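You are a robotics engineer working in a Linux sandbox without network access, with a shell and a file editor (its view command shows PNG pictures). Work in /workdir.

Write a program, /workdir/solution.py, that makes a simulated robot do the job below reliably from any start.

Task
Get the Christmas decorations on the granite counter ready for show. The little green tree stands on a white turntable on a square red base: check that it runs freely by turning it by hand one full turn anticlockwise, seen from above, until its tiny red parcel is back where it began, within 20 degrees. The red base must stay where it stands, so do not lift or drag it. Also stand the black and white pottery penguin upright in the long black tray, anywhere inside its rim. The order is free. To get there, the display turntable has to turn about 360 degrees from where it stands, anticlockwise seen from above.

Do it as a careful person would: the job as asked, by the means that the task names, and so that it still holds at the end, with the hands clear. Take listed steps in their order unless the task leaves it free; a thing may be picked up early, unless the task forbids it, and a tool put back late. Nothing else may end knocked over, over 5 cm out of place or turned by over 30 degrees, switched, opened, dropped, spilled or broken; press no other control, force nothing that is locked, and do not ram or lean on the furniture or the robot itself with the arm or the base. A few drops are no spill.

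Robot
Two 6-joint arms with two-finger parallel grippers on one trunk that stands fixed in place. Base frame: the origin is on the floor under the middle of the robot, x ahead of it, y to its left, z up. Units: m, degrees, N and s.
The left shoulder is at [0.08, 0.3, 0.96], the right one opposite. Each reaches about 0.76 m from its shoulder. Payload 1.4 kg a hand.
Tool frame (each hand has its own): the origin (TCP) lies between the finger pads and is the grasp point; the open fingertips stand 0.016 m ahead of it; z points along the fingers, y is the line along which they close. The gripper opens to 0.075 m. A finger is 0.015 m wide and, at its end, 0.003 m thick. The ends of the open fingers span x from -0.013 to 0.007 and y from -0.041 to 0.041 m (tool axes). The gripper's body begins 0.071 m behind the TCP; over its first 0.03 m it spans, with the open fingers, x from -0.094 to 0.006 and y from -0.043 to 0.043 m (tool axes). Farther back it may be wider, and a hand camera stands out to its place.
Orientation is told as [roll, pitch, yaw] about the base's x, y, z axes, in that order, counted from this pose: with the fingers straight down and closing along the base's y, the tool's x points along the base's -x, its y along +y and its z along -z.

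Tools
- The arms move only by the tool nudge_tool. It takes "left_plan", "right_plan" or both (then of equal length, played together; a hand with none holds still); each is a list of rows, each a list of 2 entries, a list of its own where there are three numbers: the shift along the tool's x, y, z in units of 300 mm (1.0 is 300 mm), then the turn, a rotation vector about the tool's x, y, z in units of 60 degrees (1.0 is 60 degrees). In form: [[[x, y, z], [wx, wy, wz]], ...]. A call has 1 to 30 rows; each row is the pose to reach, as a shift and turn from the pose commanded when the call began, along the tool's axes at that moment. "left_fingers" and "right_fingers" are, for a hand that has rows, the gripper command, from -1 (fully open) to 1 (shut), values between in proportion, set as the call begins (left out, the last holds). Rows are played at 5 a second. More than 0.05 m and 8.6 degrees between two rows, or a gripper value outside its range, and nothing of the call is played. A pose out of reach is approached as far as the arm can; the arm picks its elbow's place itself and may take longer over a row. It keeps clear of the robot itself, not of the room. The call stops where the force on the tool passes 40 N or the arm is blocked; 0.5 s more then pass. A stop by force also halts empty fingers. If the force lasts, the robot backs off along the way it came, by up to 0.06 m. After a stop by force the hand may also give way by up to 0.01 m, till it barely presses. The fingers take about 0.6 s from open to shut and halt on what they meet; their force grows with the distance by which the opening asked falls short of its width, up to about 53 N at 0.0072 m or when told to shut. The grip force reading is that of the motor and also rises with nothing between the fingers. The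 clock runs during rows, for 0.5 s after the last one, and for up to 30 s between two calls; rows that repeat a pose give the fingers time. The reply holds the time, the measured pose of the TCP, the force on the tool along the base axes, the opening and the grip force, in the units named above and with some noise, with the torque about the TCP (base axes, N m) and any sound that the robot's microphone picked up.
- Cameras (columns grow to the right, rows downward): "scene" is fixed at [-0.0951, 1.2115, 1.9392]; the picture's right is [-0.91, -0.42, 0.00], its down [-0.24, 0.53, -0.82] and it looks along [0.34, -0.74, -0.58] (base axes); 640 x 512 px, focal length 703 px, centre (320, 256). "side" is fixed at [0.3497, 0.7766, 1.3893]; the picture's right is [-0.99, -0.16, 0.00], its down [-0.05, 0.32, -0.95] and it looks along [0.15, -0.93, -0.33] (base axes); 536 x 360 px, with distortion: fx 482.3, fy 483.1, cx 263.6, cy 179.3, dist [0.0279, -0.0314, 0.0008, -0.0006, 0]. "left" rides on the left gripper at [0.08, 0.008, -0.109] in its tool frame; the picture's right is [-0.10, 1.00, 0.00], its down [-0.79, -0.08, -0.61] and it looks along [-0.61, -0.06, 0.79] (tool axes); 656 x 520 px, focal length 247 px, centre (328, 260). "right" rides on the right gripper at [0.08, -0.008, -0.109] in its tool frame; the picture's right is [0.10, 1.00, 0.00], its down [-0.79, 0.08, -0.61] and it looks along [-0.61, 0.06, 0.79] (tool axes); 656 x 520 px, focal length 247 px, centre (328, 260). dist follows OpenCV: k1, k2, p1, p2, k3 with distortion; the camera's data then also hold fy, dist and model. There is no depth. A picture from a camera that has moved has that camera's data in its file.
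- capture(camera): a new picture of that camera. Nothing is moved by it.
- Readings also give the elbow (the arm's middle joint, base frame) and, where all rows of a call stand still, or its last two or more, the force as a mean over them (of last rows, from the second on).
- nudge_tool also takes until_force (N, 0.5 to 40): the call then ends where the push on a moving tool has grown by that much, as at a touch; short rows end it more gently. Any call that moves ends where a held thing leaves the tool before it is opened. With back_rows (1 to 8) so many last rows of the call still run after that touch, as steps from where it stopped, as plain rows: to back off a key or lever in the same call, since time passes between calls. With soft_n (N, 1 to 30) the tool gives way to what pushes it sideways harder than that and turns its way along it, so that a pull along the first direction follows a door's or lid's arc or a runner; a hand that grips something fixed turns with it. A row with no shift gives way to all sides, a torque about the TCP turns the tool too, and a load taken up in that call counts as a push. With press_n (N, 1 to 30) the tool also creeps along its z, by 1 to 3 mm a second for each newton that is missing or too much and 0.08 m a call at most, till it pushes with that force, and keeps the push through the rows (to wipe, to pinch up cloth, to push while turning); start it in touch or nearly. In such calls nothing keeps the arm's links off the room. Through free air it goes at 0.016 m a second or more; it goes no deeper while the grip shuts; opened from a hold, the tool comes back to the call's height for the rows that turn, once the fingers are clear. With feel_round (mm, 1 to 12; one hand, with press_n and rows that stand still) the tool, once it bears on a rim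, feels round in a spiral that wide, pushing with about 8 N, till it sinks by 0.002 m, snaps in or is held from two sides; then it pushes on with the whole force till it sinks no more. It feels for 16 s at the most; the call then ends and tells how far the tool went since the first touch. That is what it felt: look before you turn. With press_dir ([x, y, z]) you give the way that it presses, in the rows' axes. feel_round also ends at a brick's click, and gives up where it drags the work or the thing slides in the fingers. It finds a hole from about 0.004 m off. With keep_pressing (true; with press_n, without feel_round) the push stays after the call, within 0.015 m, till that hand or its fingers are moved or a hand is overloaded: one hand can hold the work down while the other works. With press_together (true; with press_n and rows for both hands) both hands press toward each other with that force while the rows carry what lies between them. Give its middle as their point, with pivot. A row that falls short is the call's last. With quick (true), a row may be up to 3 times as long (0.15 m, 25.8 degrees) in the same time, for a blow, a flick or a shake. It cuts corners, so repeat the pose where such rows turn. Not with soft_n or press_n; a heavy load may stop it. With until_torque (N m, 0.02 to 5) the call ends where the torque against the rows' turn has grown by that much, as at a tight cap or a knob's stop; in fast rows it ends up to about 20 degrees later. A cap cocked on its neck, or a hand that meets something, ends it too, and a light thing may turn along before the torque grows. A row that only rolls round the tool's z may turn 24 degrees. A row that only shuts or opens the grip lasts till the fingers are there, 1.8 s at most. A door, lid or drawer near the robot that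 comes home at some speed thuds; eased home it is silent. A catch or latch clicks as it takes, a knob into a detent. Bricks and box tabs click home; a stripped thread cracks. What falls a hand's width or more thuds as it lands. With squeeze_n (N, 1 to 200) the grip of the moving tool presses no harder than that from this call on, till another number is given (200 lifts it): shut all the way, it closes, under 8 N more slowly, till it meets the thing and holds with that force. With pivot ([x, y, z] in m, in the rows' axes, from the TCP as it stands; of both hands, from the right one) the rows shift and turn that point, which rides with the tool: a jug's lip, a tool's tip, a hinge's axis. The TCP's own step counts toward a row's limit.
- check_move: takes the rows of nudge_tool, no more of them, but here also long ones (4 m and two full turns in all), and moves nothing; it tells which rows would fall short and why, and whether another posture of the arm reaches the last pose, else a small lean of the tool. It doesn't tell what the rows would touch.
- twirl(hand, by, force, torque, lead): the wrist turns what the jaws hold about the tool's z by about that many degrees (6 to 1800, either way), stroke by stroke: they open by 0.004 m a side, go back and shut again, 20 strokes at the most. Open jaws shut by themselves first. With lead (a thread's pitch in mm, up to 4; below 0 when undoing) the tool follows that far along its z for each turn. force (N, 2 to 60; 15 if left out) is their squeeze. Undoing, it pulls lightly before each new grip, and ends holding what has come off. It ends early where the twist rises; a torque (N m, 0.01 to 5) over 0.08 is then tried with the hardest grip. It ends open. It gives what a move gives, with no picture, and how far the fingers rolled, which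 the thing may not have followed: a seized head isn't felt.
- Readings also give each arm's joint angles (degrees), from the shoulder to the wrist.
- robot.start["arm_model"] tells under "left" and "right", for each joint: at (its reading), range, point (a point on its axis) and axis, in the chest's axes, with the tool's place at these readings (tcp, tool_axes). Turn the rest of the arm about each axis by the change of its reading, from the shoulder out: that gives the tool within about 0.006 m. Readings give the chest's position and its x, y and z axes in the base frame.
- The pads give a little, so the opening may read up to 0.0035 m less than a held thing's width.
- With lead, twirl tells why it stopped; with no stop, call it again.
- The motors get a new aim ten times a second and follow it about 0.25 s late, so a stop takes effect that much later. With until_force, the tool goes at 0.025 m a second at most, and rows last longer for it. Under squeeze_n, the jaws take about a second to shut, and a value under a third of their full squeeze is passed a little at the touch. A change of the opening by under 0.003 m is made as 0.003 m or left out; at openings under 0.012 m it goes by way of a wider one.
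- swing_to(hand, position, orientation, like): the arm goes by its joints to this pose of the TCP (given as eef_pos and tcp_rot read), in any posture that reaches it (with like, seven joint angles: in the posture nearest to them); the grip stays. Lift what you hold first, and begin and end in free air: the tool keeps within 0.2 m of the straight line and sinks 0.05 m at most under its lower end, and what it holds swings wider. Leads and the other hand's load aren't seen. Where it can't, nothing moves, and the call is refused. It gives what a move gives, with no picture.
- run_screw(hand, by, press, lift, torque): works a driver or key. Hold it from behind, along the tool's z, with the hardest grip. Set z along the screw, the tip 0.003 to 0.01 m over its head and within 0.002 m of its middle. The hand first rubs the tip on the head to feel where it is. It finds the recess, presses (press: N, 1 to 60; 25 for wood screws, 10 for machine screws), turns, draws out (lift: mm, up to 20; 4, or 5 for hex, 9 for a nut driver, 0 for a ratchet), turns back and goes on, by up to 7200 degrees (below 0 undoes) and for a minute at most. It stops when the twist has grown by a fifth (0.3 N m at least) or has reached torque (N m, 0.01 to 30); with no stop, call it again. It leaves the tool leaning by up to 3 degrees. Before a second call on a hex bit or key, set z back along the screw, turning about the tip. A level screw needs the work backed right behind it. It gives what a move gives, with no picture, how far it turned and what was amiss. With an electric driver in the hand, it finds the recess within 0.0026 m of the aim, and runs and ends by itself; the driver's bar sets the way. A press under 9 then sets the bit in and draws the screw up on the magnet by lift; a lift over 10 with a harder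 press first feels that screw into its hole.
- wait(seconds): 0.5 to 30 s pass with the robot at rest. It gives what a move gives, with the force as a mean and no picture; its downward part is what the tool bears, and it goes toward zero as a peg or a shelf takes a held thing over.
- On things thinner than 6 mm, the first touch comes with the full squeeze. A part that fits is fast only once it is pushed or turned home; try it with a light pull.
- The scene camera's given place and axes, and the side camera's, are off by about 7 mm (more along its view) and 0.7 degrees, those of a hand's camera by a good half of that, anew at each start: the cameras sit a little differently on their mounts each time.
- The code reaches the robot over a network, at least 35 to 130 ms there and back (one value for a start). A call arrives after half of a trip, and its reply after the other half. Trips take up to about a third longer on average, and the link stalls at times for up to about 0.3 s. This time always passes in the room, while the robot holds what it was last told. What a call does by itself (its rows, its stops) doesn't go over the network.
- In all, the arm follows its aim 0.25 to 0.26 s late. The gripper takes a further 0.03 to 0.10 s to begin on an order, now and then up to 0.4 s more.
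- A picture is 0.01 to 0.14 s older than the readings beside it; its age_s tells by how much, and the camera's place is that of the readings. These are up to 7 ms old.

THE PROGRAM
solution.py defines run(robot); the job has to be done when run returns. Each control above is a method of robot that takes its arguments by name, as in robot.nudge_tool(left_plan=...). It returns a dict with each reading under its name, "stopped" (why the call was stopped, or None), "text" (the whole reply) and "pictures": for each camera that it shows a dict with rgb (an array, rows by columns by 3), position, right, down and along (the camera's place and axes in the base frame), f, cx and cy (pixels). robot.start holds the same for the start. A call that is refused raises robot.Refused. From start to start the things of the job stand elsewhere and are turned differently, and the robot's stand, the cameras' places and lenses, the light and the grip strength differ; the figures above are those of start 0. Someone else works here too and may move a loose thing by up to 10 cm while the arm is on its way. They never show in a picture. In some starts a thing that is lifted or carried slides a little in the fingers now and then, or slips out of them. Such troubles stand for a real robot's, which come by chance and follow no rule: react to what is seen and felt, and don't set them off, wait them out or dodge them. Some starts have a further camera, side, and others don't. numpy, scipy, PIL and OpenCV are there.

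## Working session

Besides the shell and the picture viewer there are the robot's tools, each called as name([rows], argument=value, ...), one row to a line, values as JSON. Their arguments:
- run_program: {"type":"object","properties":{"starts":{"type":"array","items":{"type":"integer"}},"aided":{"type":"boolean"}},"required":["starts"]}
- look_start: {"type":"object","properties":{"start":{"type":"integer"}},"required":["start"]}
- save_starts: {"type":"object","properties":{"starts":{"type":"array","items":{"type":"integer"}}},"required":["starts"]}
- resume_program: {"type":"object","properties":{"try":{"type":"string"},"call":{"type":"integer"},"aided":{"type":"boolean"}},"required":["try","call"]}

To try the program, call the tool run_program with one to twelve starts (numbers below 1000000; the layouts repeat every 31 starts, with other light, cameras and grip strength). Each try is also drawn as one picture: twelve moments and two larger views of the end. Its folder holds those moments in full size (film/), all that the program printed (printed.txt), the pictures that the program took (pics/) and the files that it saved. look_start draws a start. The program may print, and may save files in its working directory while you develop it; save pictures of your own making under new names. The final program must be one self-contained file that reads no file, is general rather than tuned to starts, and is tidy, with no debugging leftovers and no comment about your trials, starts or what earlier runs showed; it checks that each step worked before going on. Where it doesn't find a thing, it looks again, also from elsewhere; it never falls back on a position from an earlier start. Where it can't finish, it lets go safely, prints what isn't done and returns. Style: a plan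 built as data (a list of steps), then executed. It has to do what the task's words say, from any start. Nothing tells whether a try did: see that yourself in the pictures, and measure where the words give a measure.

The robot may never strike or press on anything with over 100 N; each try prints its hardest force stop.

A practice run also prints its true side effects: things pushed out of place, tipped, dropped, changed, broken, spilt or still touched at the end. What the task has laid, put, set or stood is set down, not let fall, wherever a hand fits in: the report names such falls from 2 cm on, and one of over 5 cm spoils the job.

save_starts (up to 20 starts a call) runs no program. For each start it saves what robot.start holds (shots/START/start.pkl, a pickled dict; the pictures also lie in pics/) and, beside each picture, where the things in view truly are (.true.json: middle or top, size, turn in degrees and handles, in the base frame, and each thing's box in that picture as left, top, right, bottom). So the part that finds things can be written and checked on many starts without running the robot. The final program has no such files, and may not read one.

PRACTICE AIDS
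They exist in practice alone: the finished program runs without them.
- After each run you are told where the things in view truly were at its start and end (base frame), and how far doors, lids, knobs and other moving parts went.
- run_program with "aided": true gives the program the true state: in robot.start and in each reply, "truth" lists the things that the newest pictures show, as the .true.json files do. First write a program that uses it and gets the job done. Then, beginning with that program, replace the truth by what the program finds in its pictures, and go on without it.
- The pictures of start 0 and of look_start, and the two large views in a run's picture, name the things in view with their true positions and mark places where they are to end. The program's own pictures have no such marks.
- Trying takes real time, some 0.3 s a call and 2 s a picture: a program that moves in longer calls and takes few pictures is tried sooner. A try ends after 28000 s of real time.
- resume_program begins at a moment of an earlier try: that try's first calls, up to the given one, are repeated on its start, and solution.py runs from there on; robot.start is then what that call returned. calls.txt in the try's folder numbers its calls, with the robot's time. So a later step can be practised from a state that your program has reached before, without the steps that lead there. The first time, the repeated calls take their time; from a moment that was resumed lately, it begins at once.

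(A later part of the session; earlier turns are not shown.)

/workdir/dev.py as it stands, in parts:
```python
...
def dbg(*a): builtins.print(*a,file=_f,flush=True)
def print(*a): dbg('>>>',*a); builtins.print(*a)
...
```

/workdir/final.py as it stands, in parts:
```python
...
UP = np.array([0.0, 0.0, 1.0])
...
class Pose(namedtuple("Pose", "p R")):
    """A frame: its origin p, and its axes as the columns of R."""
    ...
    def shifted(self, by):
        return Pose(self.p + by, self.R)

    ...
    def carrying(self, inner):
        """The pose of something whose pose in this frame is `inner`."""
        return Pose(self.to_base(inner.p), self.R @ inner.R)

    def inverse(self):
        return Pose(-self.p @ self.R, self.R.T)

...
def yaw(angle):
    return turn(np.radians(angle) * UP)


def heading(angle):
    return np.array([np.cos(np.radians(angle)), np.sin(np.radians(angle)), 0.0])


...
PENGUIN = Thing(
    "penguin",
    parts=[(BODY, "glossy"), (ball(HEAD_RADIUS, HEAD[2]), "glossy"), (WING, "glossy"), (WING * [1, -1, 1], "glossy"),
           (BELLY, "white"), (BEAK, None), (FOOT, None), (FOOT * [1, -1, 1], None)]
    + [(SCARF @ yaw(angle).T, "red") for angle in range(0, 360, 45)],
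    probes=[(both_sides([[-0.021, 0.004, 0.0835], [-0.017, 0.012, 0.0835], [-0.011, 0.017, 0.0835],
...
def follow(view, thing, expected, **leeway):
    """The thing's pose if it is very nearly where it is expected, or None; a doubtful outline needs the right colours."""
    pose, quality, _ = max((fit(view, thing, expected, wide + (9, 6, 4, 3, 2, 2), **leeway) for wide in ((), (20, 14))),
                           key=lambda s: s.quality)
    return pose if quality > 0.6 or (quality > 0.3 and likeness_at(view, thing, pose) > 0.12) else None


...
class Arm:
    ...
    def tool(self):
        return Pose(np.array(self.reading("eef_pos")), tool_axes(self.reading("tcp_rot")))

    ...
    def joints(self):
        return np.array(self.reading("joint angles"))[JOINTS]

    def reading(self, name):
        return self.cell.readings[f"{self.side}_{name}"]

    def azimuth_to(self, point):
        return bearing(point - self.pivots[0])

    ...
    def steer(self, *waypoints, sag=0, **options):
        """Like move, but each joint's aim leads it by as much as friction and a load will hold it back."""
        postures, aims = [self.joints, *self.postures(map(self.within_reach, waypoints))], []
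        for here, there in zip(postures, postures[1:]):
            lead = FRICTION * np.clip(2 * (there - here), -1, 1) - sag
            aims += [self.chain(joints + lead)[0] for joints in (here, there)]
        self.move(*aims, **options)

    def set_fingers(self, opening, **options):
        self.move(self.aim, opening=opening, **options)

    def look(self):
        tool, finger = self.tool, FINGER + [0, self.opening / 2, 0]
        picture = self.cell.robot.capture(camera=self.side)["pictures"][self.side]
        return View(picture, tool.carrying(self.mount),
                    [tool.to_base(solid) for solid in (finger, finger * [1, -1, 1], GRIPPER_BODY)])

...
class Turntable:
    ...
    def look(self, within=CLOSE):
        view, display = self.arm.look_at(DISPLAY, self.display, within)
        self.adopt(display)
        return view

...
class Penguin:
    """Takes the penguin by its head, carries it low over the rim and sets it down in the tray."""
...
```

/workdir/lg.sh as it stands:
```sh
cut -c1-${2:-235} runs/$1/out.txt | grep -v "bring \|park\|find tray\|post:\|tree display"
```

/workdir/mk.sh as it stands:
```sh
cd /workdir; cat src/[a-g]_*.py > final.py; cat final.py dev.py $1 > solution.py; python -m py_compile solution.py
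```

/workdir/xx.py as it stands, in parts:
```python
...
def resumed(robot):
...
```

resume_program(try="103_start318", call=61, aided=true)

```text
start 318: the program ran to its end; ended at 627 s after 119 calls; force stops 0; side effects: penguin figurine tipped; picture: runs/106_start318/film.png
truly, at the start (base frame, m): display turntable middle [0.55, 0.24, 1.014], turned to 0.0 degrees (shut 0.0, open 360.0); pottery penguin middle [0.686, -0.092, 0.994], turned 51.0 degrees; black tray top [0.545, -0.044, 0.938], turned -92.0 degrees; turning display switch middle [0.545, 0.304, 0.958], slid to 0.0 (shut 0.0, open 0.01); turning tree display middle [0.55, 0.241, 0.959], turned -90.0 degrees; left stocking holder middle [0.245, -0.59, 0.893], turned -90.0 degrees; stocking loop middle [0.21, -0.591, 0.844], turned -91.0 degrees; long black tray middle [0.545, -0.044, 0.945], turned -92.0 degrees; tall cookie tin middle [0.6, 0.486, 1.048], turned -90.0 degrees; near cupboard left door middle [0.493, 0.348, 0.509], turned to 0.0 degrees (shut 0.0, open 88.0); left christmas stocking middle [0.212, -0.588, 0.558], its own corners [[0.249, -0.492, 0.457], [0.196, -0.63, 0.342], [0.167, -0.702, 0.735], [0.212, -0.588, 0.821]], 20% lying open; near cupboard right door middle [0.493, -0.17, 0.509], turned to 0.0 degrees (shut 0.0, open 88.0); cookie tin lid middle [0.6, 0.486, 1.155], turned -90.0 degrees
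truly, at the end (base frame, m): display turntable middle [0.551, 0.241, 1.014], turned to 363.0 degrees (shut 0.0, open 360.0); pottery penguin middle [0.508, -0.118, 0.974], turned 79.0 degrees; black tray top [0.54, -0.045, 0.938], turned -93.0 degrees; turning display switch middle [0.546, 0.304, 0.958], slid to 0.0 (shut 0.0, open 0.01); turning tree display middle [0.55, 0.241, 0.959], turned -90.0 degrees; long black tray middle [0.54, -0.045, 0.945], turned -93.0 degrees; tall cookie tin middle [0.6, 0.486, 1.048], turned -90.0 degrees; left stocking holder middle [0.245, -0.59, 0.893], turned -90.0 degrees; cookie tin lid middle [0.6, 0.486, 1.155], turned -90.0 degrees; stocking loop middle [0.21, -0.591, 0.844], turned -91.0 degrees
truly, parts that move: display turntable turns from 0 (shut) to 360 (open) degrees: 0 at the start, 0 to 363 on the way, 363 at the end; turning display switch slides from 0 (shut) to 10 (open) mm: 0 at the start, 0 to 0 on the way, 0 at the end; near cupboard left door turns from 0 (shut) to 88 (open) degrees: 0 at the start, 0 to 0 on the way, 0 at the end; near cupboard right door turns from 0 (shut) to 88 (open) degrees: 0 at the start, 0 to 0 on the way, 0 at the end
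Lift: the right arm fell short (stopped in row 10 (right hand): the held thing left the tool; the commanded pose is now the measured one).
Check landing: the penguin doesn't stand well inside the rim.
Lift: the right arm fell short (stopped in row 9 (right hand): the held thing left the tool; the commanded pose is now the measured one).
Check landing: the penguin doesn't stand well inside the rim.
Carry: the right arm fell short (stopped in row 23 (right hand): the held thing left the tool; the commanded pose is now the measured one).
Check landing: can't find the penguin and the tray.
Survey: can't find the penguin standing within reach.
Lift: the penguin doesn't swing upright.
Not done: stand the penguin in the tray.
```

```bash
cd /workdir; sh lg.sh 105_start324 215 | head -75
```

```text
RESUMED 103_start324 198.2
    find penguin: [0.9543 0.0879 0.9569] tilt 2 q 0.73 l 0.55 yaw 1 head in tool [-345.6  132.   517.7] | true [0.775, -0.004, 0.994] 68.0 0
    NO GRASP [0.9055 0.0631 0.9665]
    find penguin: [0.7915 0.0243 0.9776] tilt 5 q 0.93 l 1.00 yaw 9 head in tool [-178.2 -100.6  349.2] | true [0.775, -0.004, 0.994] 68.0 0
    GRASP left az -24 dip 1 roll 35 short 0.07 gaps [15. 25. 26.  8. 96. 48.] sides (0.0375, 0.0375) penguin [0.8205 0.0293 0.9667] yaw 12 place [0.5452 0.152  0.9831] post [-0.126 -0.075  0.004]
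    find penguin: [ 0.7792 -0.0101  0.8778] tilt 2 q 0.87 l 0.87 yaw -110 head in tool [-114.3  -68.   463.6] | true [0.775, -0.004, 0.994] 68.0 0
    GRASP left az -30 dip 10 roll 0 short 0.007 gaps [15. 51. 11.  8. 96. 37.] sides (0.029, 0.0375) penguin [0.7376 0.0077 0.8984] yaw 252 place [0.516  0.1355 0.9131] post [-0.083 -0.067  0.004]
#12 t=260.1 approach l at [0.6444 0.0751 1.053 ] dip 24 az -30 lag [-3.8 -0.8  2.3] [-0.1  0.6  0.1] F [-6.9, 1.8, -1.9] w 0.0662 g 0.0 el 64.2 
    find penguin: [ 0.7725 -0.0008  0.9093] tilt 4 q 0.95 l 0.76 yaw 68 head in tool [-22.6   2.7 159.7] | true [0.775, -0.004, 0.994] 68.0 0
>>> Approach: the penguin is no longer where it stood.
#14 t=266.9 withdraw/let_go l at [0.5922 0.1054 1.1077] dip 24 az -30 lag [ 1.5 -1.2 -6.7] [0.3 0.9 0.3] F [5.3, -2.1, 2.9] w 0.0662 g 0.1 el 72.5 
    find penguin: [0.9559 0.0923 0.9577] tilt 3 q 0.46 l 0.73 yaw 170 head in tool [-351.4  134.1  516.6] | true [0.775, -0.004, 0.994] 68.0 0
    NO GRASP [0.854  0.0396 0.9715]
    find penguin: [0.7917 0.0207 0.9768] tilt 4 q 0.90 l 0.89 yaw -2 head in tool [-176.1 -102.5  349.4] | true [0.775, -0.004, 0.994] 68.0 0
    NO GRASP [0.855  0.0398 0.9577]
    find penguin: [ 0.7639 -0.0163  0.8891] tilt 3 q 0.95 l 0.91 yaw -115 head in tool [-153.  -220.7  412.9] | true [0.775, -0.004, 0.994] 68.0 0
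    GRASP left az -30 dip -5 roll -35 short 0.022 gaps [ -2.  28.  -3.   8. 103.   6.] sides (0.026, 0.026) penguin [ 0.7706 -0.0198  0.886 ] yaw 244 place [0.53   0.1202 0.9061] post [-0.134 -0.035  0.009]
    find penguin: [ 0.7764 -0.0043  0.8839] tilt 3 q 0.93 l 0.84 yaw -110 head in tool [-181.8  -20.8  408.3] | true [0.775, -0.004, 0.994] 68.0 0
    GRASP left az -24 dip -2 roll -35 short 0.032 gaps [  4.  64.   7.   8. 124.  11.] sides (0.026, 0.026) penguin [ 0.7797 -0.0065  0.8817] yaw 249 place [0.5265 0.1078 0.914 ] post [-0.138 -0.043  0.012]
#29 t=357.7 approach l at [0.6822 0.0768 1.0563] dip 25 az -25 lag [-2.2 -1.5  4.4] [ 0.6 -0.4 -0.2] F [-7.6, 0.7, -2.0] w 0.0517 g 0.1 el 43.0 
    find penguin: [ 0.7768 -0.0008  0.9127] tilt 4 q 0.75 l 0.92 yaw -118 head in tool [  5.6 -31.1 130.8] | true [0.775, -0.004, 0.994] 68.0 0
    GRASP left az -24 dip -5 roll -35 short 0.019 gaps [ -2.  60.   2.   8. 125.  10.] sides (0.026, 0.026) penguin [ 0.7768 -0.0008  0.9127] yaw 242 place [0.5226 0.1132 0.9328] post [-0.138 -0.042  0.007]
#31 t=366.2 approach l at [0.7301 0.0501 1.0469] dip 4 az -24 lag [-1.4  2.8 10.7] [-0.1 -0.6 -0. ] F [-1.4, 0.7, 1.6] w 0.0517 g 0.1 el 56.4 
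    follow penguin: [0.7787 0.     0.9135] tilt 3 q 0.76 l 0.55 yaw -118 head in tool [38.2 -4.4 72.2] | true [0.775, -0.004, 0.994] 68.0 0
    GRASP left az -24 dip -5 roll -35 short 0.022 gaps [ -2.  59.   2.   8. 124.  11.] sides (0.026, 0.026) penguin [0.7787 0.     0.9135] yaw 242 place [0.5244 0.1135 0.9325] post [-0.138 -0.042  0.004]
#33 t=370.5 approach l at [0.7579 0.0348 1.0505] dip 3 az -24 lag [-0.   2.   8.6] [-0.5 -0.3 -0.1] F [3.9, -0.9, 2.0] w 0.0517 g 0.2 el 30.3 
    follow penguin: [0.782  0.     0.9166] tilt 3 q 0.68 l 0.46 yaw -117 head in tool [37.7 -0.  42.6] | true [0.775, -0.004, 0.994] 68.0 0
    GRASP left az -24 dip -5 roll -35 short 0.022 gaps [ -2.  59.   3.   8. 125.  10.] sides (0.026, 0.026) penguin [0.782  0.     0.9166] yaw 243 place [0.5275 0.1137 0.9334] post [-0.138 -0.042  0.004]
#35 t=375.6 reach_head l at [0.7669 0.0117 1.0257] dip -3 az -24 lag [-0.3  3.5  8.2] [-0.1 -0.2 -0.1] F [-5.3, 2.0, 1.0] w 0.0517 g 0.0 el 30.0 
    follow penguin: [ 0.7883 -0.0011  0.9168] tilt 3 q 0.49 l 0.73 yaw -114 head in tool [ 9.8  3.  28.7] | true [0.775, -0.004, 0.994] 68.0 0
#37 t=380.2 reach_head l at [0.7658 0.0125 1.0258] dip -3 az -24 lag [ 0.   4.4 24.9] [-0.7 -1.9  0.2] F [-6.3, 3.5, 2.4] w 0.0517 g 0.1 el 33.0 
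    follow penguin: [ 0.786  -0.0008  0.9165] tilt 4 q 0.49 l 0.80 yaw -114 head in tool [10.9  2.6 29.6] | true [0.775, -0.004, 0.994] 68.0 0
#39 t=385.2 reach_head l at [0.7684 0.0098 1.0281] dip -4 az -24 lag [ 0.4  3.9 18.4] [-0.6 -1.4  0.1] F [-0.9, 0.2, 2.7] w 0.0517 g 0.2 el 28.6 
>>> Reach head: something holds the hand back.
#40 t=390.7 withdraw/let_go l at [0.7208 0.0527 1.0737] dip -4 az -24 lag [  0.7  -2.7 -10.9] [0.5 1.2 0.1] F [6.2, -2.1, -0.9] w 0.0517 g 0.0 el 64.8 
    find penguin: [0.9602 0.0901 0.9573] tilt 2 q 0.73 l 0.61 yaw 3 head in tool [-355.3  134.1  518.2] | true [0.775, -0.004, 0.994] 68.0 0
    NO GRASP [0.8695 0.0469 0.9702]
    find penguin: [0.7918 0.0199 0.9772] tilt 4 q 0.93 l 0.96 yaw -3 head in tool [-176.7 -101.   349.7] | true [0.775, -0.004, 0.994] 68.0 0
    NO GRASP [0.8652 0.0368 0.9566]
    find penguin: [ 0.7734 -0.0207  0.8859] tilt 3 q 0.93 l 0.90 yaw -116 head in tool [-155.5 -222.5  420.7] | true [0.775, -0.004, 0.994] 68.0 0
    GRASP left az -36 dip 7 roll -35 short 0.013 gaps [ 7. 11. -2.  8. 66. 16.] sides (0.026, 0.026) penguin [ 0.7399 -0.002   0.8987] yaw 247 place [0.5203 0.1581 0.9102] post [-0.116 -0.041  0.005]
    find penguin: [ 0.7731 -0.0063  0.8827] tilt 3 q 0.94 l 0.94 yaw -113 head in tool [-175.7  -48.3  425.8] | true [0.775, -0.004, 0.994] 68.0 0
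    GRASP left az -24 dip -5 roll -35 short 0.026 gaps [ -3.  56.   5.   8. 128.  11.] sides (0.026, 0.026) penguin [ 0.7801 -0.0085  0.8789] yaw 249 place [0.5303 0.1036 0.9081] post [-0.135 -0.043  0.011]
#55 t=472.6 approach l at [0.5419 0.1056 1.0839] dip 33 az -22 lag [-3.8  1.5 -0.1] [ 0.5  0.3 -0.1] F [-6.5, 1.8, -5.0] w 0.0524 g 0.0 el 80.5 
#56 t=476.8 approach l at [0.6854 0.0737 1.0503] dip 25 az -25 lag [-2.4 -0.7  5.1] [ 0.2 -0.2 -0.1] F [-6.7, 2.3, -3.0] w 0.0524 g 0.1 el 44.4 
    find penguin: [ 0.7771 -0.001   0.9132] tilt 4 q 0.78 l 0.88 yaw -106 head in tool [  2.5 -31.5 124.7] | true [0.775, -0.004, 0.994] 68.0 0
    GRASP left az -24 dip -5 roll -35 short 0.019 gaps [ -2.  58.   2.   8. 129.  10.] sides (0.026, 0.026) penguin [ 0.7771 -0.001   0.9132] yaw 254 place [0.5267 0.1111 0.9335] post [-0.136 -0.043  0.007]
#58 t=484.4 approach l at [0.7304 0.0502 1.0469] dip 4 az -24 lag [-1.5  2.9 10.3] [ 0.2 -0.5  0. ] F [-2.4, 1.8, 1.0] w 0.0524 g 0.0 el 56.2 
    follow penguin: [ 0.7793 -0.0012  0.9135] tilt 3 q 0.75 l 0.55 yaw -113 head in tool [38.2 -4.9 72.2] | true [0.775, -0.004, 0.994] 68.0 0
    GRASP left az -24 dip -5 roll -35 short 0.019 gaps [ -2.  58.   2.   8. 128.  11.] sides (0.026, 0.026) penguin [ 0.7793 -0.0012  0.9135] yaw 247 place [0.5286 0.1106 0.9307] post [-0.136 -0.043  0.004]
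#60 t=488.6 approach l at [0.7585 0.0344 1.0527] dip 3 az -24 lag [-0.2  2.2 11.2] [-0.4 -0.6  0. ] F [2.9, -0.1, 1.4] w 0.0524 g 0.0 el 30.2 
    follow penguin: [0.7819 0.0002 0.9165] tilt 3 q 0.68 l 0.43 yaw -117 head in tool [39.9  1.9 41.2] | true [0.775, -0.004, 0.994] 68.0 0
    GRASP left az -24 dip -5 roll -35 short 0.022 gaps [ -2.  57.   3.   8. 128.  11.] sides (0.026, 0.026) penguin [0.7819 0.0002 0.9165] yaw 243 place [0.5312 0.1119 0.9329] post [-0.136 -0.043  0.003]
#62 t=493.4 reach_head l at [0.7657 0.0111 1.0267] dip -4 az -24 lag [-1.2  2.6  9.3] [-0.3 -0.6 -0. ] F [-5.0, 2.3, 1.0] w 0.0524 g 0.0 el 32.4 
    follow penguin: [ 0.7861 -0.0002  0.9168] tilt 4 q 0.47 l 0.80 yaw -115 head in tool [10.5  4.6 28.8] | true [0.775, -0.004, 0.994] 68.0 0
#64 t=498.2 reach_head l at [0.7678 0.011  1.0273] dip -4 az -24 lag [-0.5  3.2 15.9] [-0.6 -1.1  0.2] F [-6.9, 2.3, 0.9] w 0.0524 g 0.2 el 30.3 
    follow penguin: [ 0.7879 -0.0012  0.9165] tilt 3 q 0.48 l 0.72 yaw -114 head in tool [12.1  4.  27.8] | true [0.775, -0.004, 0.994] 68.0 0
#66 t=502.8 reach_head l at [0.7677 0.0144 1.0273] dip -4 az -23 lag [ 1.2  6.9 32.5] [-1.3 -2.6  0.3] F [-5.7, 3.3, 4.5] w 0.0524 g 0.0 el 33.0 
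>>> Reach head: something holds the hand back.
#67 t=508.9 withdraw/let_go l at [0.7202 0.0584 1.0741] dip -4 az -24 lag [ 0.9 -1.6 -9.7] [0.4 1.  0.1] F [7.1, -3.5, 0.1] w 0.0524 g 0.0 el 66.1 
    find penguin: [0.9631 0.0936 0.9564] tilt 1 q 0.79 l 0.69 yaw 10 head in tool [-361.2  139.   518.1] | true [0.775, -0.004, 0.994] 68.0 0
    NO GRASP [0.8766 0.061  0.9693]
    find penguin: [0.7912 0.019  0.9778] tilt 4 q 0.90 l 0.98 yaw -2 head in tool [-176.8 -101.5  348.3] | true [0.775, -0.004, 0.994] 68.0 0
    NO GRASP [0.8638 0.0387 0.9576]
    find penguin: [ 0.7635 -0.0161  0.889 ] tilt 4 q 0.93 l 0.90 yaw -114 head in tool [-164.  -220.4  408.5] | true [0.775, -0.004, 0.994] 68.0 0
    GRASP left az -30 dip 7 roll 0 short 0.007 gaps [ 14.  48.   9.   8. 110.  29.] sides (0.029, 0.0375) penguin [ 0.75   -0.0103  0.8966] yaw 243 place [0.5361 0.1134 0.8994] post [-0.09  -0.062  0.007]
    find penguin: [ 0.7727 -0.0034  0.8847] tilt 2 q 0.95 l 0.93 yaw -109 head in tool [-170.9  -21.5  402.8] | true [0.775, -0.004, 0.994] 68.0 0
    GRASP left az -24 dip -5 roll -35 short 0.022 gaps [ -3.  55.   4.   8. 124.  11.] sides (0.026, 0.026) penguin [ 0.776  -0.0051  0.8817] yaw 250 place [0.5271 0.1072 0.9133] post [-0.135 -0.043  0.012]
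#82 t=602.0 approach l at [0.6868 0.0752 1.0524] dip 25 az -25 lag [-1.7 -1.8  5.6] [ 0.1 -0.4 -0.3] F [-8.0, 2.0, -2.5] w 0.0518 g 0.0 el 42.0 
    find penguin: [ 0.7768 -0.0007  0.9133] tilt 4 q 0.74 l 0.91 yaw -118 head in tool [  4.8 -31.3 124.9] | true [0.775, -0.004, 0.994] 68.0 0
    GRASP left az -24 dip -5 roll -35 short 0.019 gaps [ -2.  56.   3.   8. 125.  10.] sides (0.026, 0.026) penguin [ 0.7768 -0.0007  0.9133] yaw 242 place [0.527  0.1113 0.9346] post [-0.135 -0.043  0.008]
#84 t=609.7 approach l at [0.7315 0.0502 1.0471] dip 4 az -24 lag [-0.3  2.9 10.2] [-0.  -0.5  0. ] F [-2.1, 0.5, 0.7] w 0.0518 g 0.1 el 55.3 
    follow penguin: [ 0.7788 -0.0001  0.9137] tilt 3 q 0.74 l 0.55 yaw -119 head in tool [38.4 -5.  71. ] | true [0.775, -0.004, 0.994] 68.0 0
    GRASP left az -24 dip -5 roll -35 short 0.022 gaps [ -3.  55.   4.   8. 124.  11.] sides (0.026, 0.026) penguin [ 0.7788 -0.0001  0.9137] yaw 241 place [0.5287 0.1114 0.9329] post [-0.135 -0.043  0.005]
#86 t=613.6 approach l at [0.7564 0.0351 1.0495] dip 3 az -24 lag [-1.5  2.2  7.5] [-0.4 -0.5 -0.1] F [-4.7, 1.9, -0.1] w 0.0518 g 0.1 el 33.0 
```

```bash
cd /workdir; sh lg.sh 106_start318 215 | grep -v "^    GRASP" | head -100
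```

```text
RESUMED 103_start318 173.2
    find penguin: [ 0.7802 -0.0397  0.9405] tilt 4 q 0.98 l 0.66 yaw 153 head in tool [-206.4   52.5  381.5] | true [0.759, -0.055, 0.994] 42.0 0
    find penguin: [ 0.7806 -0.041   0.9463] tilt 3 q 0.95 l 0.87 yaw 169 head in tool [-170.5  -26.9  372.1] | true [0.759, -0.055, 0.994] 42.0 0
#8 t=212.6 approach r at [ 0.6581 -0.0695  1.1104] dip 19 az 17 lag [-3.   1.3  2.9] [ 0.1  0.1 -0.3] F [-7.9, -3.2, -2.7] w 0.0749 g 0.0 el 50.2 
    find penguin: [ 0.7694 -0.0613  0.9469] tilt 5 q 0.91 l 0.93 yaw 31 head in tool [ 26.4 -15.8 119.4] | true [0.759, -0.055, 0.994] 42.0 0
#10 t=220.2 approach r at [ 0.7102 -0.0643  1.0765] dip 3 az 12 lag [-1.8 -1.1  4.6] [0.2 0.4 0.4] F [-4.4, -2.0, 0.2] w 0.0749 g 0.1 el 63.5 
    follow penguin: [ 0.759  -0.0595  0.9446] tilt 4 q 0.77 l 0.44 yaw 28 head in tool [29.2  3.9 46.5] | true [0.759, -0.055, 0.994] 42.0 0
#12 t=225.2 approach r at [ 0.7505 -0.0511  1.0861] dip 2 az 12 lag [-2.4  0.2  7. ] [ 0.1 -0.5 -0.3] F [-11.3, -3.8, -3.3] w 0.0749 g 0.2 el 30.8 
    follow penguin: [ 0.7587 -0.0628  0.9439] tilt 4 q 0.84 l 0.35 yaw 34 head in tool [41.9 -3.3  4.6] | true [0.759, -0.055, 0.994] 42.0 0
#14 t=229.6 reach_head r at [ 0.7528 -0.0555  1.0416] dip 3 az 12 lag [  0.1   2.3 -13.4] [-0.7  1.3 -0.1] F [8.3, 4.1, 0.9] w 0.0749 g 0.0 el 43.3 
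    follow penguin: [ 0.7585 -0.0595  0.9435] tilt 5 q 0.79 l 0.58 yaw 34 head in tool [-2.6  1.6  0.7] | true [0.759, -0.055, 0.994] 42.0 0
#16 t=235.8 reach_head r at [ 0.7522 -0.0553  1.047 ] dip 3 az 12 lag [ -0.2   1.3 -11.9] [-0.6  1.2 -0.1] F [8.5, 3.6, 1.5] w 0.0749 g 0.1 el 42.4 
    follow penguin: [ 0.7583 -0.0595  0.9438] tilt 5 q 0.82 l 0.69 yaw 35 head in tool [2.5 1.9 1.4] | true [0.759, -0.055, 0.994] 42.0 0
#18 t=239.8 grip r at [ 0.7524 -0.0551  1.0468] dip 2 az 12 lag [ -0.    1.5 -12.1] [-0.3  0.7 -0.2] F [5.5, 1.9, -0.2] w 0.041 g 26.1 el 43.3 
    follow penguin: [ 0.7593 -0.0616  0.9442] tilt 4 q 0.66 l 0.47 yaw 28 head in tool [ 2.  -0.5  3. ] | true [0.762, -0.057, 0.995] 49.0 1
#20 t=242.9 lift/bring_foot r at [ 0.7502 -0.0535  1.0903] dip 0 az 12 lag [ -0.4  -1.4 -16.2] [-0.3  1.1  0.1] F [3.7, 1.4, 0.9] w 0.0364 g 0.1 el 35.8 stopped in row 10 (right hand): the held thing left the tool; 
>>> Lift: the right arm fell short (stopped in row 10 (right hand): the held thing left the tool; the commanded pose is now the measured one).
#21 t=244.9 withdraw/let_go r at [ 0.7506 -0.0535  1.086 ] dip 1 az 12 lag [ 0.4  0.  -4.3] [-0.1  0.3 -0. ] F [0.1, 0.8, 0.9] w 0.0749 g 0.1 el 36.5 
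#22 t=250.1 withdraw/let_go r at [ 0.6917 -0.0657  1.1379] dip 1 az 11 lag [  2.7   0.4 -10.8] [-0.5  1.1 -0.2] F [7.7, 2.3, 1.9] w 0.0749 g 0.2 el 60.0 
    find penguin: [ 0.7693 -0.0342  0.9411] tilt 4 q 0.96 l 0.66 yaw 49 head in tool [-203.7   61.4  369.9] | true [0.752, -0.049, 0.994] 47.0 0
>>> Check landing: the penguin doesn't stand well inside the rim.
    find penguin: [ 0.7674 -0.0343  0.9422] tilt 3 q 0.98 l 0.66 yaw 172 head in tool [-204.    61.3  368.2] | true [0.752, -0.049, 0.994] 47.0 0
    find penguin: [ 0.7644 -0.038   0.9488] tilt 4 q 0.95 l 0.96 yaw 41 head in tool [-163.   -11.1  356.5] | true [0.752, -0.049, 0.994] 47.0 0
#33 t=306.2 approach r at [ 0.6548 -0.0635  1.1064] dip 19 az 17 lag [-3.2  0.   2.4] [ 0.1 -0.   0. ] F [-3.4, -1.2, -0.9] w 0.0749 g 0.2 el 52.9 
    find penguin: [ 0.7615 -0.0551  0.9468] tilt 5 q 0.95 l 0.92 yaw 169 head in tool [ 24.8 -14.2 113.8] | true [0.752, -0.049, 0.994] 47.0 0
#35 t=315.6 approach r at [ 0.7046 -0.0629  1.0775] dip 3 az 18 lag [-1.4  0.4  5.4] [ 0.1  0.1 -0. ] F [-2.2, -0.8, 1.0] w 0.0749 g 0.0 el 66.5 
    follow penguin: [ 0.7544 -0.0564  0.9449] tilt 5 q 0.92 l 0.62 yaw 173 head in tool [30.   0.7 47.6] | true [0.752, -0.049, 0.994] 47.0 0
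#37 t=320.4 approach r at [ 0.7423 -0.0498  1.0848] dip 5 az 17 lag [-1.7  0.1  5.2] [-0.1 -0.9 -0. ] F [-7.1, -3.5, -2.1] w 0.0749 g 0.0 el 33.9 
    follow penguin: [ 0.7539 -0.0545  0.944 ] tilt 4 q 0.89 l 0.45 yaw 174 head in tool [39.4  2.3 10.2] | true [0.752, -0.049, 0.994] 47.0 0
#39 t=324.9 reach_head r at [ 0.7474 -0.048   1.0443] dip 6 az 18 lag [  0.3   1.8 -10.9] [-0.4  1.   0. ] F [9.1, 3.3, 2.1] w 0.0749 g 0.1 el 41.2 
    follow penguin: [ 0.7523 -0.0539  0.9438] tilt 5 q 0.80 l 0.92 yaw 173 head in tool [ 0.1  0.1 -0.8] | true [0.752, -0.049, 0.994] 47.0 0
#41 t=329.0 grip r at [ 0.7472 -0.0499  1.043 ] dip 6 az 18 lag [  0.1  -0.1 -12.2] [-0.6  1.3 -0.2] F [7.0, 2.4, 0.8] w 0.0414 g 26.3 el 41.5 
    follow penguin: [ 0.7538 -0.0556  0.9437] tilt 5 q 0.73 l 0.48 yaw 172 head in tool [-1.2 -0.5  0.3] | true [0.754, -0.051, 0.995] 59.0 0
#43 t=332.4 lift/bring_foot r at [ 0.7462 -0.0486  1.0979] dip 2 az 18 lag [ 0.2 -1.1 -5.1] [-0.1 -0.2 -0.3] F [-0.8, -0.9, 0.6] w 0.0367 g 0.1 el 34.0 stopped in row 9 (right hand): the held thing left the tool; th
>>> Lift: the right arm fell short (stopped in row 9 (right hand): the held thing left the tool; the commanded pose is now the measured one).
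#44 t=334.4 withdraw/let_go r at [ 0.7463 -0.0488  1.0978] dip 2 az 18 lag [ 0.1 -0.2 -0.1] [0. 0. 0.] F [-0.5, 0.5, -0.2] w 0.0745 g 0.0 el 34.0 
#45 t=339.4 withdraw/let_go r at [ 0.6888 -0.0668  1.1496] dip 2 az 18 lag [  2.3   0.9 -10.9] [-0.3  0.8  0.2] F [5.6, 3.3, 1.6] w 0.0745 g 0.0 el 58.5 
    find penguin: [ 0.7556 -0.0428  0.9446] tilt 4 q 0.98 l 0.66 yaw 56 head in tool [-189.8   55.   359.4] | true [0.75, -0.052, 0.994] 58.0 0
>>> Check landing: the penguin doesn't stand well inside the rim.
    find penguin: [ 0.7531 -0.0425  0.9463] tilt 4 q 0.98 l 0.68 yaw 47 head in tool [-190.7   56.2  355.6] | true [0.75, -0.052, 0.994] 58.0 0
    find penguin: [ 0.7533 -0.0428  0.9511] tilt 3 q 0.97 l 0.99 yaw -169 head in tool [-156.2  -24.6  347.7] | true [0.75, -0.052, 0.994] 58.0 0
#56 t=398.1 approach r at [ 0.6184 -0.0885  1.0991] dip 16 az 23 lag [-2.2  0.8  3.8] [ 0.2 -0.1 -0.1] F [-4.4, -0.3, -1.1] w 0.0749 g 0.1 el 79.2 
    find penguin: [ 0.7586 -0.0584  0.9479] tilt 5 q 0.90 l 0.84 yaw 60 head in tool [ 12.9 -18.  146.9] | true [0.75, -0.052, 0.994] 58.0 0
#58 t=405.4 approach r at [ 0.6946 -0.0672  1.0893] dip 10 az 17 lag [-1.5 -1.7  5.3] [ 0.  -0.5  0.3] F [-7.6, -3.9, -2.6] w 0.0749 g 0.1 el 57.6 
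    follow penguin: [ 0.754  -0.0553  0.9454] tilt 5 q 0.94 l 0.66 yaw 60 head in tool [32.5  3.8 63.6] | true [0.75, -0.052, 0.994] 58.0 0
#60 t=409.7 approach r at [ 0.7171 -0.0584  1.0849] dip 14 az 17 lag [-0.8 -1.8  7.3] [-0.1 -0.8  0.2] F [-7.1, -4.1, -2.9] w 0.0749 g 0.0 el 30.6 
    follow penguin: [ 0.754  -0.0554  0.945 ] tilt 5 q 0.94 l 0.69 yaw 59 head in tool [30.3  1.7 41. ] | true [0.75, -0.052, 0.994] 58.0 0
#62 t=413.5 reach_head r at [ 0.736  -0.0536  1.0492] dip 14 az 17 lag [-1.6  0.1  5.2] [-0.2  0.1 -0.2] F [-2.7, -1.3, -0.6] w 0.0749 g 0.0 el 27.6 
    follow penguin: [ 0.753  -0.0553  0.9444] tilt 5 q 0.78 l 0.56 yaw 59 head in tool [ 1.4  1.  12.4] | true [0.75, -0.052, 0.994] 58.0 0
#64 t=417.2 grip r at [ 0.7377 -0.0529  1.0422] dip 14 az 17 lag [ 0.1  0.8 -1.8] [-0.2  0.1 -0. ] F [3.6, 1.5, 1.5] w 0.0414 g 26.9 el 29.2 
    follow penguin: [ 0.7537 -0.0543  0.9451] tilt 5 q 0.79 l 0.60 yaw 60 head in tool [-5.4  0.5  8.2] | true [0.75, -0.052, 0.995] 58.0 0
#66 t=420.7 lift/bring_foot r at [ 0.722  -0.0588  1.0698] dip 15 az 17 lag [ -0.5   0.9 -38.9] [-2.1  4.9  0.1] F [8.2, 3.5, -0.2] w 0.0414 g 26.5 el 30.8 
    follow penguin: [ 0.7353 -0.0617  0.9725] tilt 4 q 0.81 l 0.62 yaw 59 head in tool [-5.5  0.4  8.4] | true [0.734, -0.059, 1.02] 58.0 1
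#68 t=426.7 carry/bring_foot r at [ 0.5543 -0.1117  1.1005] dip 9 az 17 lag [ 6.2 -0.2 -6.3] [-0.7  0.9  0.2] F [0.3, 0.5, -0.8] w 0.0364 g 0.1 el 106.1 stopped in row 23 (right hand): the held thing left the tool; 
>>> Carry: the right arm fell short (stopped in row 23 (right hand): the held thing left the tool; the commanded pose is now the measured one).
#69 t=428.7 withdraw/let_go r at [ 0.5544 -0.112   1.1006] dip 9 az 17 lag [ 0.1 -0.3  0.1] [ 0.   0.  -0.1] F [-0.4, -0.1, 0.0] w 0.0749 g 0.1 el 106.1 
#70 t=432.6 withdraw/let_go r at [ 0.497  -0.1306  1.1571] dip 9 az 16 lag [4.2 1.5 1.5] [-0.  -0.5 -0.1] F [3.5, 1.4, 2.5] w 0.0749 g 0.0 el 106.7 
    find penguin: NONE | true [0.51, -0.117, 0.974] 82.0 84
    find penguin: NONE | true [0.51, -0.117, 0.974] 82.0 84
    find penguin: NONE | true [0.51, -0.117, 0.974] 82.0 84
>>> Check landing: can't find the penguin and the tray.
    find penguin: NONE | true [0.51, -0.117, 0.974] 82.0 84
    find penguin: NONE | true [0.51, -0.117, 0.974] 82.0 84
    find penguin: NONE | true [0.51, -0.117, 0.974] 82.0 84
    find penguin: NONE | true [0.51, -0.117, 0.974] 82.0 84
    find penguin: NONE | true [0.51, -0.117, 0.974] 82.0 84
    find penguin: NONE | true [0.51, -0.117, 0.974] 82.0 84
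>>> Survey: can't find the penguin standing within reach.
    lying c [ 0.5263 -0.1148  0.9755] axis 180 tilt 87 q 0.64 | true [0.51, -0.117, 0.974] 84
    lying c [ 0.5271 -0.1164  0.9792] axis 180 tilt 87 q 0.64 | true [0.51, -0.117, 0.974] 84
#101 t=565.2 approach r at [ 0.4416 -0.1129  1.0706] dip 65 az -7 lag [-1.8  1.1  3. ] [ 0.1 -0.7  0.5] F [-5.0, -2.9, -3.8] w 0.0749 g 0.1 el 44.1 
    track c [ 0.5287 -0.1118  0.9695] moved [  2.   4. -10.] axis -180 tilt 87 q 0.69 head in tool [ -0.    6.6 109.1] | true [0.51, -0.117, 0.974] 84
#103 t=570.3 approach r at [ 0.4534 -0.1087  1.0389] dip 65 az -5 lag [ 0.3  0.9 -2.1] [-0.2  0.2 -0.1] F [2.5, 2.5, 1.6] w 0.0749 g 0.1 el 54.3 
    track c [ 0.5185 -0.1117  0.9768] moved [-10.  -1.   8.] axis -179 tilt 86 q 0.68 head in tool [ 3.2 -1.6 64.4] | true [0.51, -0.117, 0.974] 84
#105 t=575.3 approach r at [ 0.454  -0.1099  1.0229] dip 65 az -5 lag [ 0.   2.2 -3.4] [0.  0.3 0.2] F [4.7, 3.2, 1.9] w 0.0749 g 0.1 el 60.4 
    track c [ 0.5185 -0.1121  0.9768] moved [ 0. -0.  0.] axis -179 tilt 86 q 0.59 head in tool [-3.  -1.2 49.4] | true [0.51, -0.117, 0.974] 84
#107 t=581.2 reach_head r at [ 0.4715 -0.1111  0.9841] dip 65 az -6 lag [0.3 2.  6.7] [ 0.1 -1.  -0.4] F [0.6, 0.7, 1.6] w 0.0749 g 0.0 el 65.5 
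    track c [ 0.5157 -0.1112  0.9767] moved [-3.  1.  0.] axis -179 tilt 86 q 0.48 head in tool [-1.3 -0.7  5.6] | true [0.51, -0.117, 0.974] 84
#109 t=587.7 grip r at [ 0.4707 -0.1105  0.9786] dip 66 az -6 lag [-0.5  2.6  1.2] [ 0.3 -0.1  0.1] F [-4.8, -2.3, 0.7] w 0.0425 g 13.4 el 65.9 
    follow penguin: NONE | true [0.51, -0.116, 0.974] 81.0 84
#111 t=593.0 lift r at [ 0.5329 -0.1105  1.0829] dip 38 az 13 lag [ -6.5  -0.4 -28.5] [-1.8  4.8 -0.1] F [-0.1, 1.0, -4.4] w 0.0425 g 13.7 el 73.0 
#112 t=598.1 lift r at [ 0.5312 -0.112   1.0821] dip 20 az 13 lag [ -3.   -1.6 -28.7] [-2.1  5.   0.2] F [4.9, 2.1, -0.9] w 0.0425 g 12.6 el 102.0 
#113 t=603.1 lift r at [ 0.5299 -0.1134  1.088 ] dip -0 az 13 lag [ -1.1  -0.8 -23.2] [-1.8  4.4 -0. ] F [2.2, -0.2, -1.3] w 0.0425 g 13.8 el 122.5 
    HANG dip -8 tilt 9 head [  9.   5. -13.] | true [0.551, -0.115, 1.116] 150
>>> Lift: the penguin doesn't swing upright.
#115 t=610.3 withdraw/put_back r at [ 0.4946 -0.1148  1.02  ] dip 32 az 7 lag [ -9.5  -4.8 -19.2] [-1.8  3.4  0.4] F [-2.8, -2.2, -4.5] w 0.0418 g 8.9 el 105.1 
#116 t=616.3 withdraw/put_back r at [ 0.4677 -0.1081  0.9826] dip 65 az -6 lag [0.5 1.3 3.7] [-0.  -0.7  0.3] F [-5.1, -1.8, -2.2] w 0.0418 g 9.1 el 67.2 
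#117 t=618.4 withdraw/let_go r at [ 0.4678 -0.1081  0.9825] dip 65 az -6 lag [0.6 1.3 3.6] [ 0.1 -0.7  0.2] F [-4.7, -2.1, -2.2] w 0.0745 g 0.0 el 67.2 
#118 t=622.4 withdraw/let_go r at [ 0.4072 -0.1038  1.0371] dip 65 az -8 lag [ 4.1  1.  -3.9] [-0.1  0.3  0. ] F [4.1, 2.1, 2.1] w 0.0745 g 0.1 el 67.4 
>>> Not done: stand the penguin in the tray.
TRUTH {'name': 'pottery penguin', 'centre': [0.508, -0.118, 0.974], 'size': [0.082, 0.067, 0.121], 'yaw': 79.0, 'tilt': 85, 'foot_top_z': [0.916, 1.032]}
```

```bash
cd /workdir; python - <<'EOF'
import glob,re,os
n=0
for d in sorted(glob.glob('runs/*_start*')):
    k=int(os.path.basename(d)[:3])
    if k<60 or k in (101,102,104,105,106) or not os.path.exists(d+'/printed.txt'): continue
    t=open(d+'/printed.txt').read()
    if 'turntable has turned' not in t and not re.search('Survey|Approach|penguin stands',t): continue
    if os.path.exists(d+'/out.txt') and 'RESUMED' in open(d+'/out.txt').read(200): continue
    n+=1
    ev=[]
    for l in t.split('\n'):
        m=re.match(r'(Lift|Carry|Set down).*row (\d+).*left the tool',l)
        if m: ev.append(m[1][0]+m[2])
        elif 'no longer where' in l and l.startswith('Approach'): ev.append('m')
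        elif "out of the" in l: ev.append('R')
        elif l.startswith('Reach head'): ev.append('h')
        elif "can't find the penguin standing" in l: ev.append('T')
        elif l.startswith('Not done'): ev.append('FAIL')
        elif 'not in the fingers' in l: ev.append(l[0]+'x')
    if ev and ev!=['m']: print(os.path.basename(d).replace('start',''),''.join(e if len(e)==1 else f' {e} ' for e in ev)[:70],end=' | ')
print(n)
EOF
head -c 600 x1[0-7].py | cut -c1-160 | head -70
```

```text
073_253  C12 h | 073_254 mh L12  L12  | 073_256  L8  | 073_262 m FAIL  | 082_1013 mhh FAIL  | 082_1018  L14  | 096_265  L9  | 096_270 h | 096_271  L10  | 097_279 m L15 mTTTTT FAIL  | 097_281  L10  | 097_282  L9 m | 097_286  L14  | 099_294 mRRRhhR | 099_300 m Cx  | 100_305 mRRRRRRRRR FAIL  | 103_318 m L10  L8  C24 ThTThTTTh FAIL  | 103_324 mhhhRRmRRR FAIL  | 84
==> x10.py <==


Penguin.SQUEEZE=60; Penguin.SHUT=2*HEAD_RADIUS-0.0085
_plan=make_plan
def make_plan(cell): p=_plan(cell); return [p[1]._replace(tries=4)]

==> x11.py <==


def _tilt_test(self):
    arm=self.arm
    def show(tag):
        v=arm.look(); T=_TRUTH['pottery penguin']; dbg('TEST',tag,'dip',round(np.degrees(np.arcsin(-arm.tool.R[2,2]))),'w',arm.opening,'g',self.cell.readings[ar
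    base=arm.aim.shifted(0.005*UP-0.06*heading(self.grasp.azimuth)); az=self.grasp.azimuth
    for sq in (16,10,7,5):
        arm.move(base,pace=0.012); arm.set_fingers(self.SHUT,squeeze_n=sq); show(f'sq {sq} level')
        for d in (20,-12,0):
            arm.move(Pose(base.p,turn(np.radians(d)*heading(az+90))@base.R),pace=0.0
==> x12.py <==


import re,glob
def resumed(robot):
    t=robot.start['t']
    def same(d):
        s=pickle.load(open(f"/workdir/runs/{d}/start.pkl",'rb'))
        return np.allclose(s['arm_model']['left']['tcp'],robot.start.get('arm_model',s['arm_model'])['left']['tcp'])
    ds=[l.split() for l in open('/workdir/resume_from.txt') if l.strip()]
    d=min(ds,key=lambda w:abs(float(w[1])-t))[0] if len(ds)>1 else ds[0][0]
    dbg('RESUMED',d,t)
    class R: start=pickle.load(open(f"/workdir/runs/{d}/start.pkl",'rb'))
    cell=Cell(R); cell.robot=robot; cell.readings=robot.start; pickle.dump(R.start,open('start
==> x13.py <==
def _run(robot):
    cell=resumed(robot); arm=list(cell.raised)[0]; w=open('/workdir/resume_from.txt').read().split(); sq=float(w[1]); stroke=float(w[2])
    tool=arm.tool
    arm.set_fingers(arm.opening-stroke,squeeze_n=sq)
    az=bearing(tool.R[:,2])
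    try:
        if w[3]=='lift':
            arm.steer(arm.within_reach(tool.shifted(0.034*UP)),sag=Penguin.SAG,pace=0.01); tool=arm.tool
        arm.steer(tool.shifted(-(tool.p[0]-float(w[4]))/np.cos(np.radians(az))*heading(az)),sag=Penguin.SAG,pace=0.022)
    except Trouble as t: print(t)
    robot.wait(seconds=3); arm.move(arm.aim.shifted(0.
==> x14.py <==


def _run(robot):
    global STRAIGHTEST_ELBOW
    cell=Cell(robot); arm=cell.left
    cell.bring(arm,cell.lookouts(arm)[0])
    az=0; R=pointing(az,10)
    def at(el,z):
        lo,hi=0.6,0.9
        for _ in range(16):
            m=(lo+hi)/2; j=arm.solve(Pose(np.array([m,0.12,z]),R))
            if j is not None and j[2]>el: lo=m
            else: hi=m
        return Pose(np.array([lo,0.12,z]),R)
    STRAIGHTEST_ELBOW=3
    arm.move(at(45,1.12),opening=0.075)
    for el in (30,24,20,16,12,8):
        for z in (1.125,1.085):
            P=at(el,z)
            rows=[[(arm.aim.to_local(P.p)/0
==> x15.py <==


def _topple(self):
```

```bash
cd /workdir; tail -n 9 x14.py | cut -c1-260; for f in $(grep -l "for el in (30,24,20,16,12,8)" runs/*/solution.py); do d=$(dirname $f); echo $d; tail -n 26 $d/out.txt | cut -c1-170; done; grep -n " 37[0-9]\.[0-9] s\| 36[0-9]\.[0-9] s" runs/105_start324/calls.txt
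```

```text
    STRAIGHTEST_ELBOW=3
    arm.move(at(45,1.12),opening=0.075)
    for el in (30,24,20,16,12,8):
        for z in (1.125,1.085):
            P=at(el,z)
            rows=[[(arm.aim.to_local(P.p)/0.3).tolist(),(np.degrees(arm.aim.R.T@turn_between(arm.aim.R,P.R))/60).tolist()]]
            t=robot.check_move(left_plan=rows)['text']
            arm.steer(P,pace=0.008)
            dbg('el',el,'want',P.p,'err',(1000*(arm.tool.p-P.p)).round(1),'joints',arm.joints,'wanted',arm.solve(P).round(1),t[:200])
runs/047_start26
#2 t=6.1 bring l at [0.3784 0.2401 1.145 ] dip 42 az -5 lag [-1.6  0.1 -5. ] [0.2 1.2 0.1] F [0.6, -1.0, -0.3] w 0.0 g 44.4 el 88.6 
#3 t=10.6  l at [0.7067 0.1218 1.1235] dip 10 az -0 lag [-2.6  1.8  3.5] [-0.1  0.3 -0.3] F [-6.6, 3.0, -2.6] w 0.075 g 0.0 el 45.1 
#5 t=14.3  l at [0.7224 0.1198 1.1257] dip 10 az -0 lag [-2.5 -1.4  7. ] [-0.6 -0.4 -0.4] F [-4.5, 1.9, -0.9] w 0.075 g 0.0 el 30.1 
el 30 want [0.7233 0.12   1.125 ] err [-0.9 -0.2  0.7] joints [ 19.5  52.5  30.1  18.2 109.    3.8] wanted [ 19.5  52.7  30.   17.9 109.2   3.5] every row is in reach
#7 t=17.4  l at [0.7446 0.1192 1.0844] dip 10 az -0 lag [-3.3 -1.2  6.2] [-0.3 -0.1 -0.1] F [-3.0, 0.8, 0.1] w 0.075 g 0.0 el 30.6 
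el 30 want [0.7447 0.12   1.085 ] err [-0.1 -0.8 -0.6] joints [ 18.8  57.5  30.6  12.5 108.2   3.4] wanted [ 18.8  57.7  30.   12.8 108.5   3.4] every row is in reach
#9 t=20.9  l at [0.7268 0.1199 1.126 ] dip 10 az -0 lag [  3.6  -0.4 -12.4] [ 0.3  0.9 -0.3] F [2.9, -0.4, -0.7] w 0.075 g 0.0 el 24.5 
el 24 want [0.7275 0.12   1.125 ] err [-0.7 -0.1  1. ] joints [ 19.4  55.5  24.5  20.5 109.    3.5] wanted [ 19.4  55.9  24.   20.7 109.1   3.5] every row is in reach
#11 t=24.2  l at [0.7486 0.1192 1.0892] dip 9 az 0 lag [-3.1 -1.2  6.3] [-0.2 -0.3  0.4] F [-0.1, -1.1, 1.2] w 0.075 g 0.0 el 24.9 
el 24 want [0.7487 0.12   1.085 ] err [-0.1 -0.8  4.2] joints [ 18.8  60.2  24.9  14.5 108.5   3.4] wanted [ 18.7  60.8  24.   15.7 108.4   3.3] every row is in reach
#13 t=27.9  l at [0.7259 0.1204 1.1282] dip 10 az 0 lag [  1.3   0.1 -10.2] [ 0.5  1.2 -0. ] F [3.1, -1.3, 0.2] w 0.075 g 0.2 el 19.2 
el 20 want [0.729 0.12  1.125] err [-3.1  0.4  3.2] joints [ 19.5  57.7  19.2  23.9 109.4   3.5] wanted [ 19.3  57.9  20.   22.6 109.    3.5] every row is in reach
#15 t=31.6  l at [0.7505 0.1191 1.0767] dip 11 az 0 lag [-2.6 -1.3  5.8] [-0.1 -0.1  0.3] F [0.1, 0.3, 0.9] w 0.075 g 0.1 el 20.8 
el 20 want [0.7501 0.12   1.085 ] err [ 0.4 -0.9 -8.3] joints [ 18.7  63.1  20.8  17.5 108.3   3.4] wanted [ 18.6  62.9  20.   17.6 108.3   3.3] every row is in reach
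#17 t=35.4  l at [0.7279 0.12   1.1277] dip 10 az -0 lag [  2.5  -0.3 -10.6] [ 0.2  0.8 -0.3] F [-0.8, 0.6, -1.7] w 0.075 g 0.1 el 19.3 
el 16 want [0.7299 0.12   1.125 ] err [-2.   0.   2.7] joints [ 19.4  57.9  19.3  23.1 109.    3.5] wanted [ 19.3  59.9  16.   24.6 109.    3.5] every row is in reach
#19 t=38.9  l at [0.7524 0.119  1.0863] dip 9 az -0 lag [-1.4 -1.5  3.5] [-0.3 -0.4 -0.1] F [-7.8, 1.4, -0.4] w 0.075 g 0.0 el 19.4 
el 16 want [0.751 0.12  1.085] err [ 1.4 -1.   1.3] joints [ 18.5  63.4  19.4  16.8 107.9   3.4] wanted [ 18.6  64.8  16.   19.6 108.3   3.3] every row is in reach
#21 t=42.5  l at [0.7275 0.1208 1.1281] dip 10 az 0 lag [  2.    0.5 -10.2] [ 0.3  0.8 -0. ] F [-1.5, 0.8, -1.6] w 0.075 g 0.0 el 19.3 
el 12 want [0.7301 0.12   1.125 ] err [-2.6  0.8  3.1] joints [ 19.4  57.9  19.3  23.3 109.2   3.5] wanted [ 19.3  60.9  14.   25.6 109.    3.5] every row is in reach
#23 t=46.0  l at [0.7521 0.119  1.0884] dip 9 az -0 lag [-1.8 -1.5  5.6] [-0.3 -0.6  0.2] F [-4.9, 1.6, -0.5] w 0.075 g 0.1 el 18.6 
el 12 want [0.7512 0.12   1.085 ] err [ 0.9 -1.   3.4] joints [ 18.6  63.6  18.6  17.2 108.3   3.4] wanted [ 18.6  65.9  14.   20.6 108.3   3.3] every row is in reach
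#25 t=49.5  l at [0.7276 0.1211 1.1279] dip 10 az 0 lag [  2.1   0.8 -10.4] [ 0.3  0.9 -0.1] F [2.8, -0.8, -0.6] w 0.075 g 0.0 el 20.0 
el 8 want [0.7301 0.12   1.125 ] err [-2.5  1.1  2.9] joints [ 19.3  57.6  20.   23.  109.1   3.5] wanted [ 19.3  60.9  14.   25.6 109.    3.5] every row is in reach
#27 t=53.0  l at [0.7511 0.1196 1.1036] dip 7 az -0 lag [-2.8 -0.9 20.8] [-0.9 -2.1  0.1] F [-4.4, 1.2, 1.2] w 0.075 g 0.1 el 16.0 
el 8 want [0.7512 0.12   1.085 ] err [-0.1 -0.4 18.6] joints [ 18.6  63.9  16.   17.8 108.1   3.4] wanted [ 18.6  65.9  14.   20.6 108.3   3.3] every row is in reach
102:102 366.2 s nudge_tool
103:103 366.3 s capture
104:104 370.5 s nudge_tool
105:105 370.6 s capture
106:106 375.6 s nudge_tool
107:107 375.6 s capture
```

```bash
cd /workdir; sed -n '/^def resumed/,/return cell/p' xx.py > xres.py; sed -i '1i import re,glob' xres.py; cat > x19.py <<'EOF'
def _run(robot):
    global STRAIGHTEST_ELBOW
    cell=resumed(robot); arm=cell.left; fwd,sq,shut,up=map(float,open('/workdir/exp.txt').read().split())
    STRAIGHTEST_ELBOW=18
    P=Pose(np.array([0.7883,-0.0011,0.9168]),yaw(68-90))
    def show(tag):
        nonlocal P
        v=arm.look(); P=follow(v,PENGUIN,P) or P
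        dbg('TEST',tag,'w',arm.opening,'g',arm.reading('grasp_force'),'el',arm.joints[2])
    show('start'); h=heading(arm.azimuth_to(arm.tool.p))
    T=arm.tool
    if fwd:
        arm.steer(T.shifted(0.02*UP),T.shifted(fwd*h+0.02*UP),T.shifted(fwd*h-0.002*UP),pace=0.008); show('fwd')
    try:
        arm.set_fingers(shut,squeeze_n=sq); show('shut')
        T=arm.tool; inh=T.inverse().carrying(P)
        arm.steer(T.shifted(up*UP-0.004*h),sag=Penguin.SAG,pace=0.005); P=arm.tool.carrying(inh); show('lift')
        arm.steer(T.shifted(up*UP-0.04*h),sag=Penguin.SAG,pace=0.008); P=arm.tool.carrying(inh); show('back')
        arm.steer(T.shifted(-0.04*h),pace=0.005); P=arm.tool.carrying(inh); show('down')
    except Trouble as t: print(t)
    arm.set_fingers(0.06); show('open')
EOF
(echo; echo; cat xres.py x19.py) > x19f.py; echo "105_start324 375.6" > resume_from.txt; echo "0.005 15 0.025 0.008" > exp.txt; sh mk.sh x19f.py
```

```text
(no output)
```

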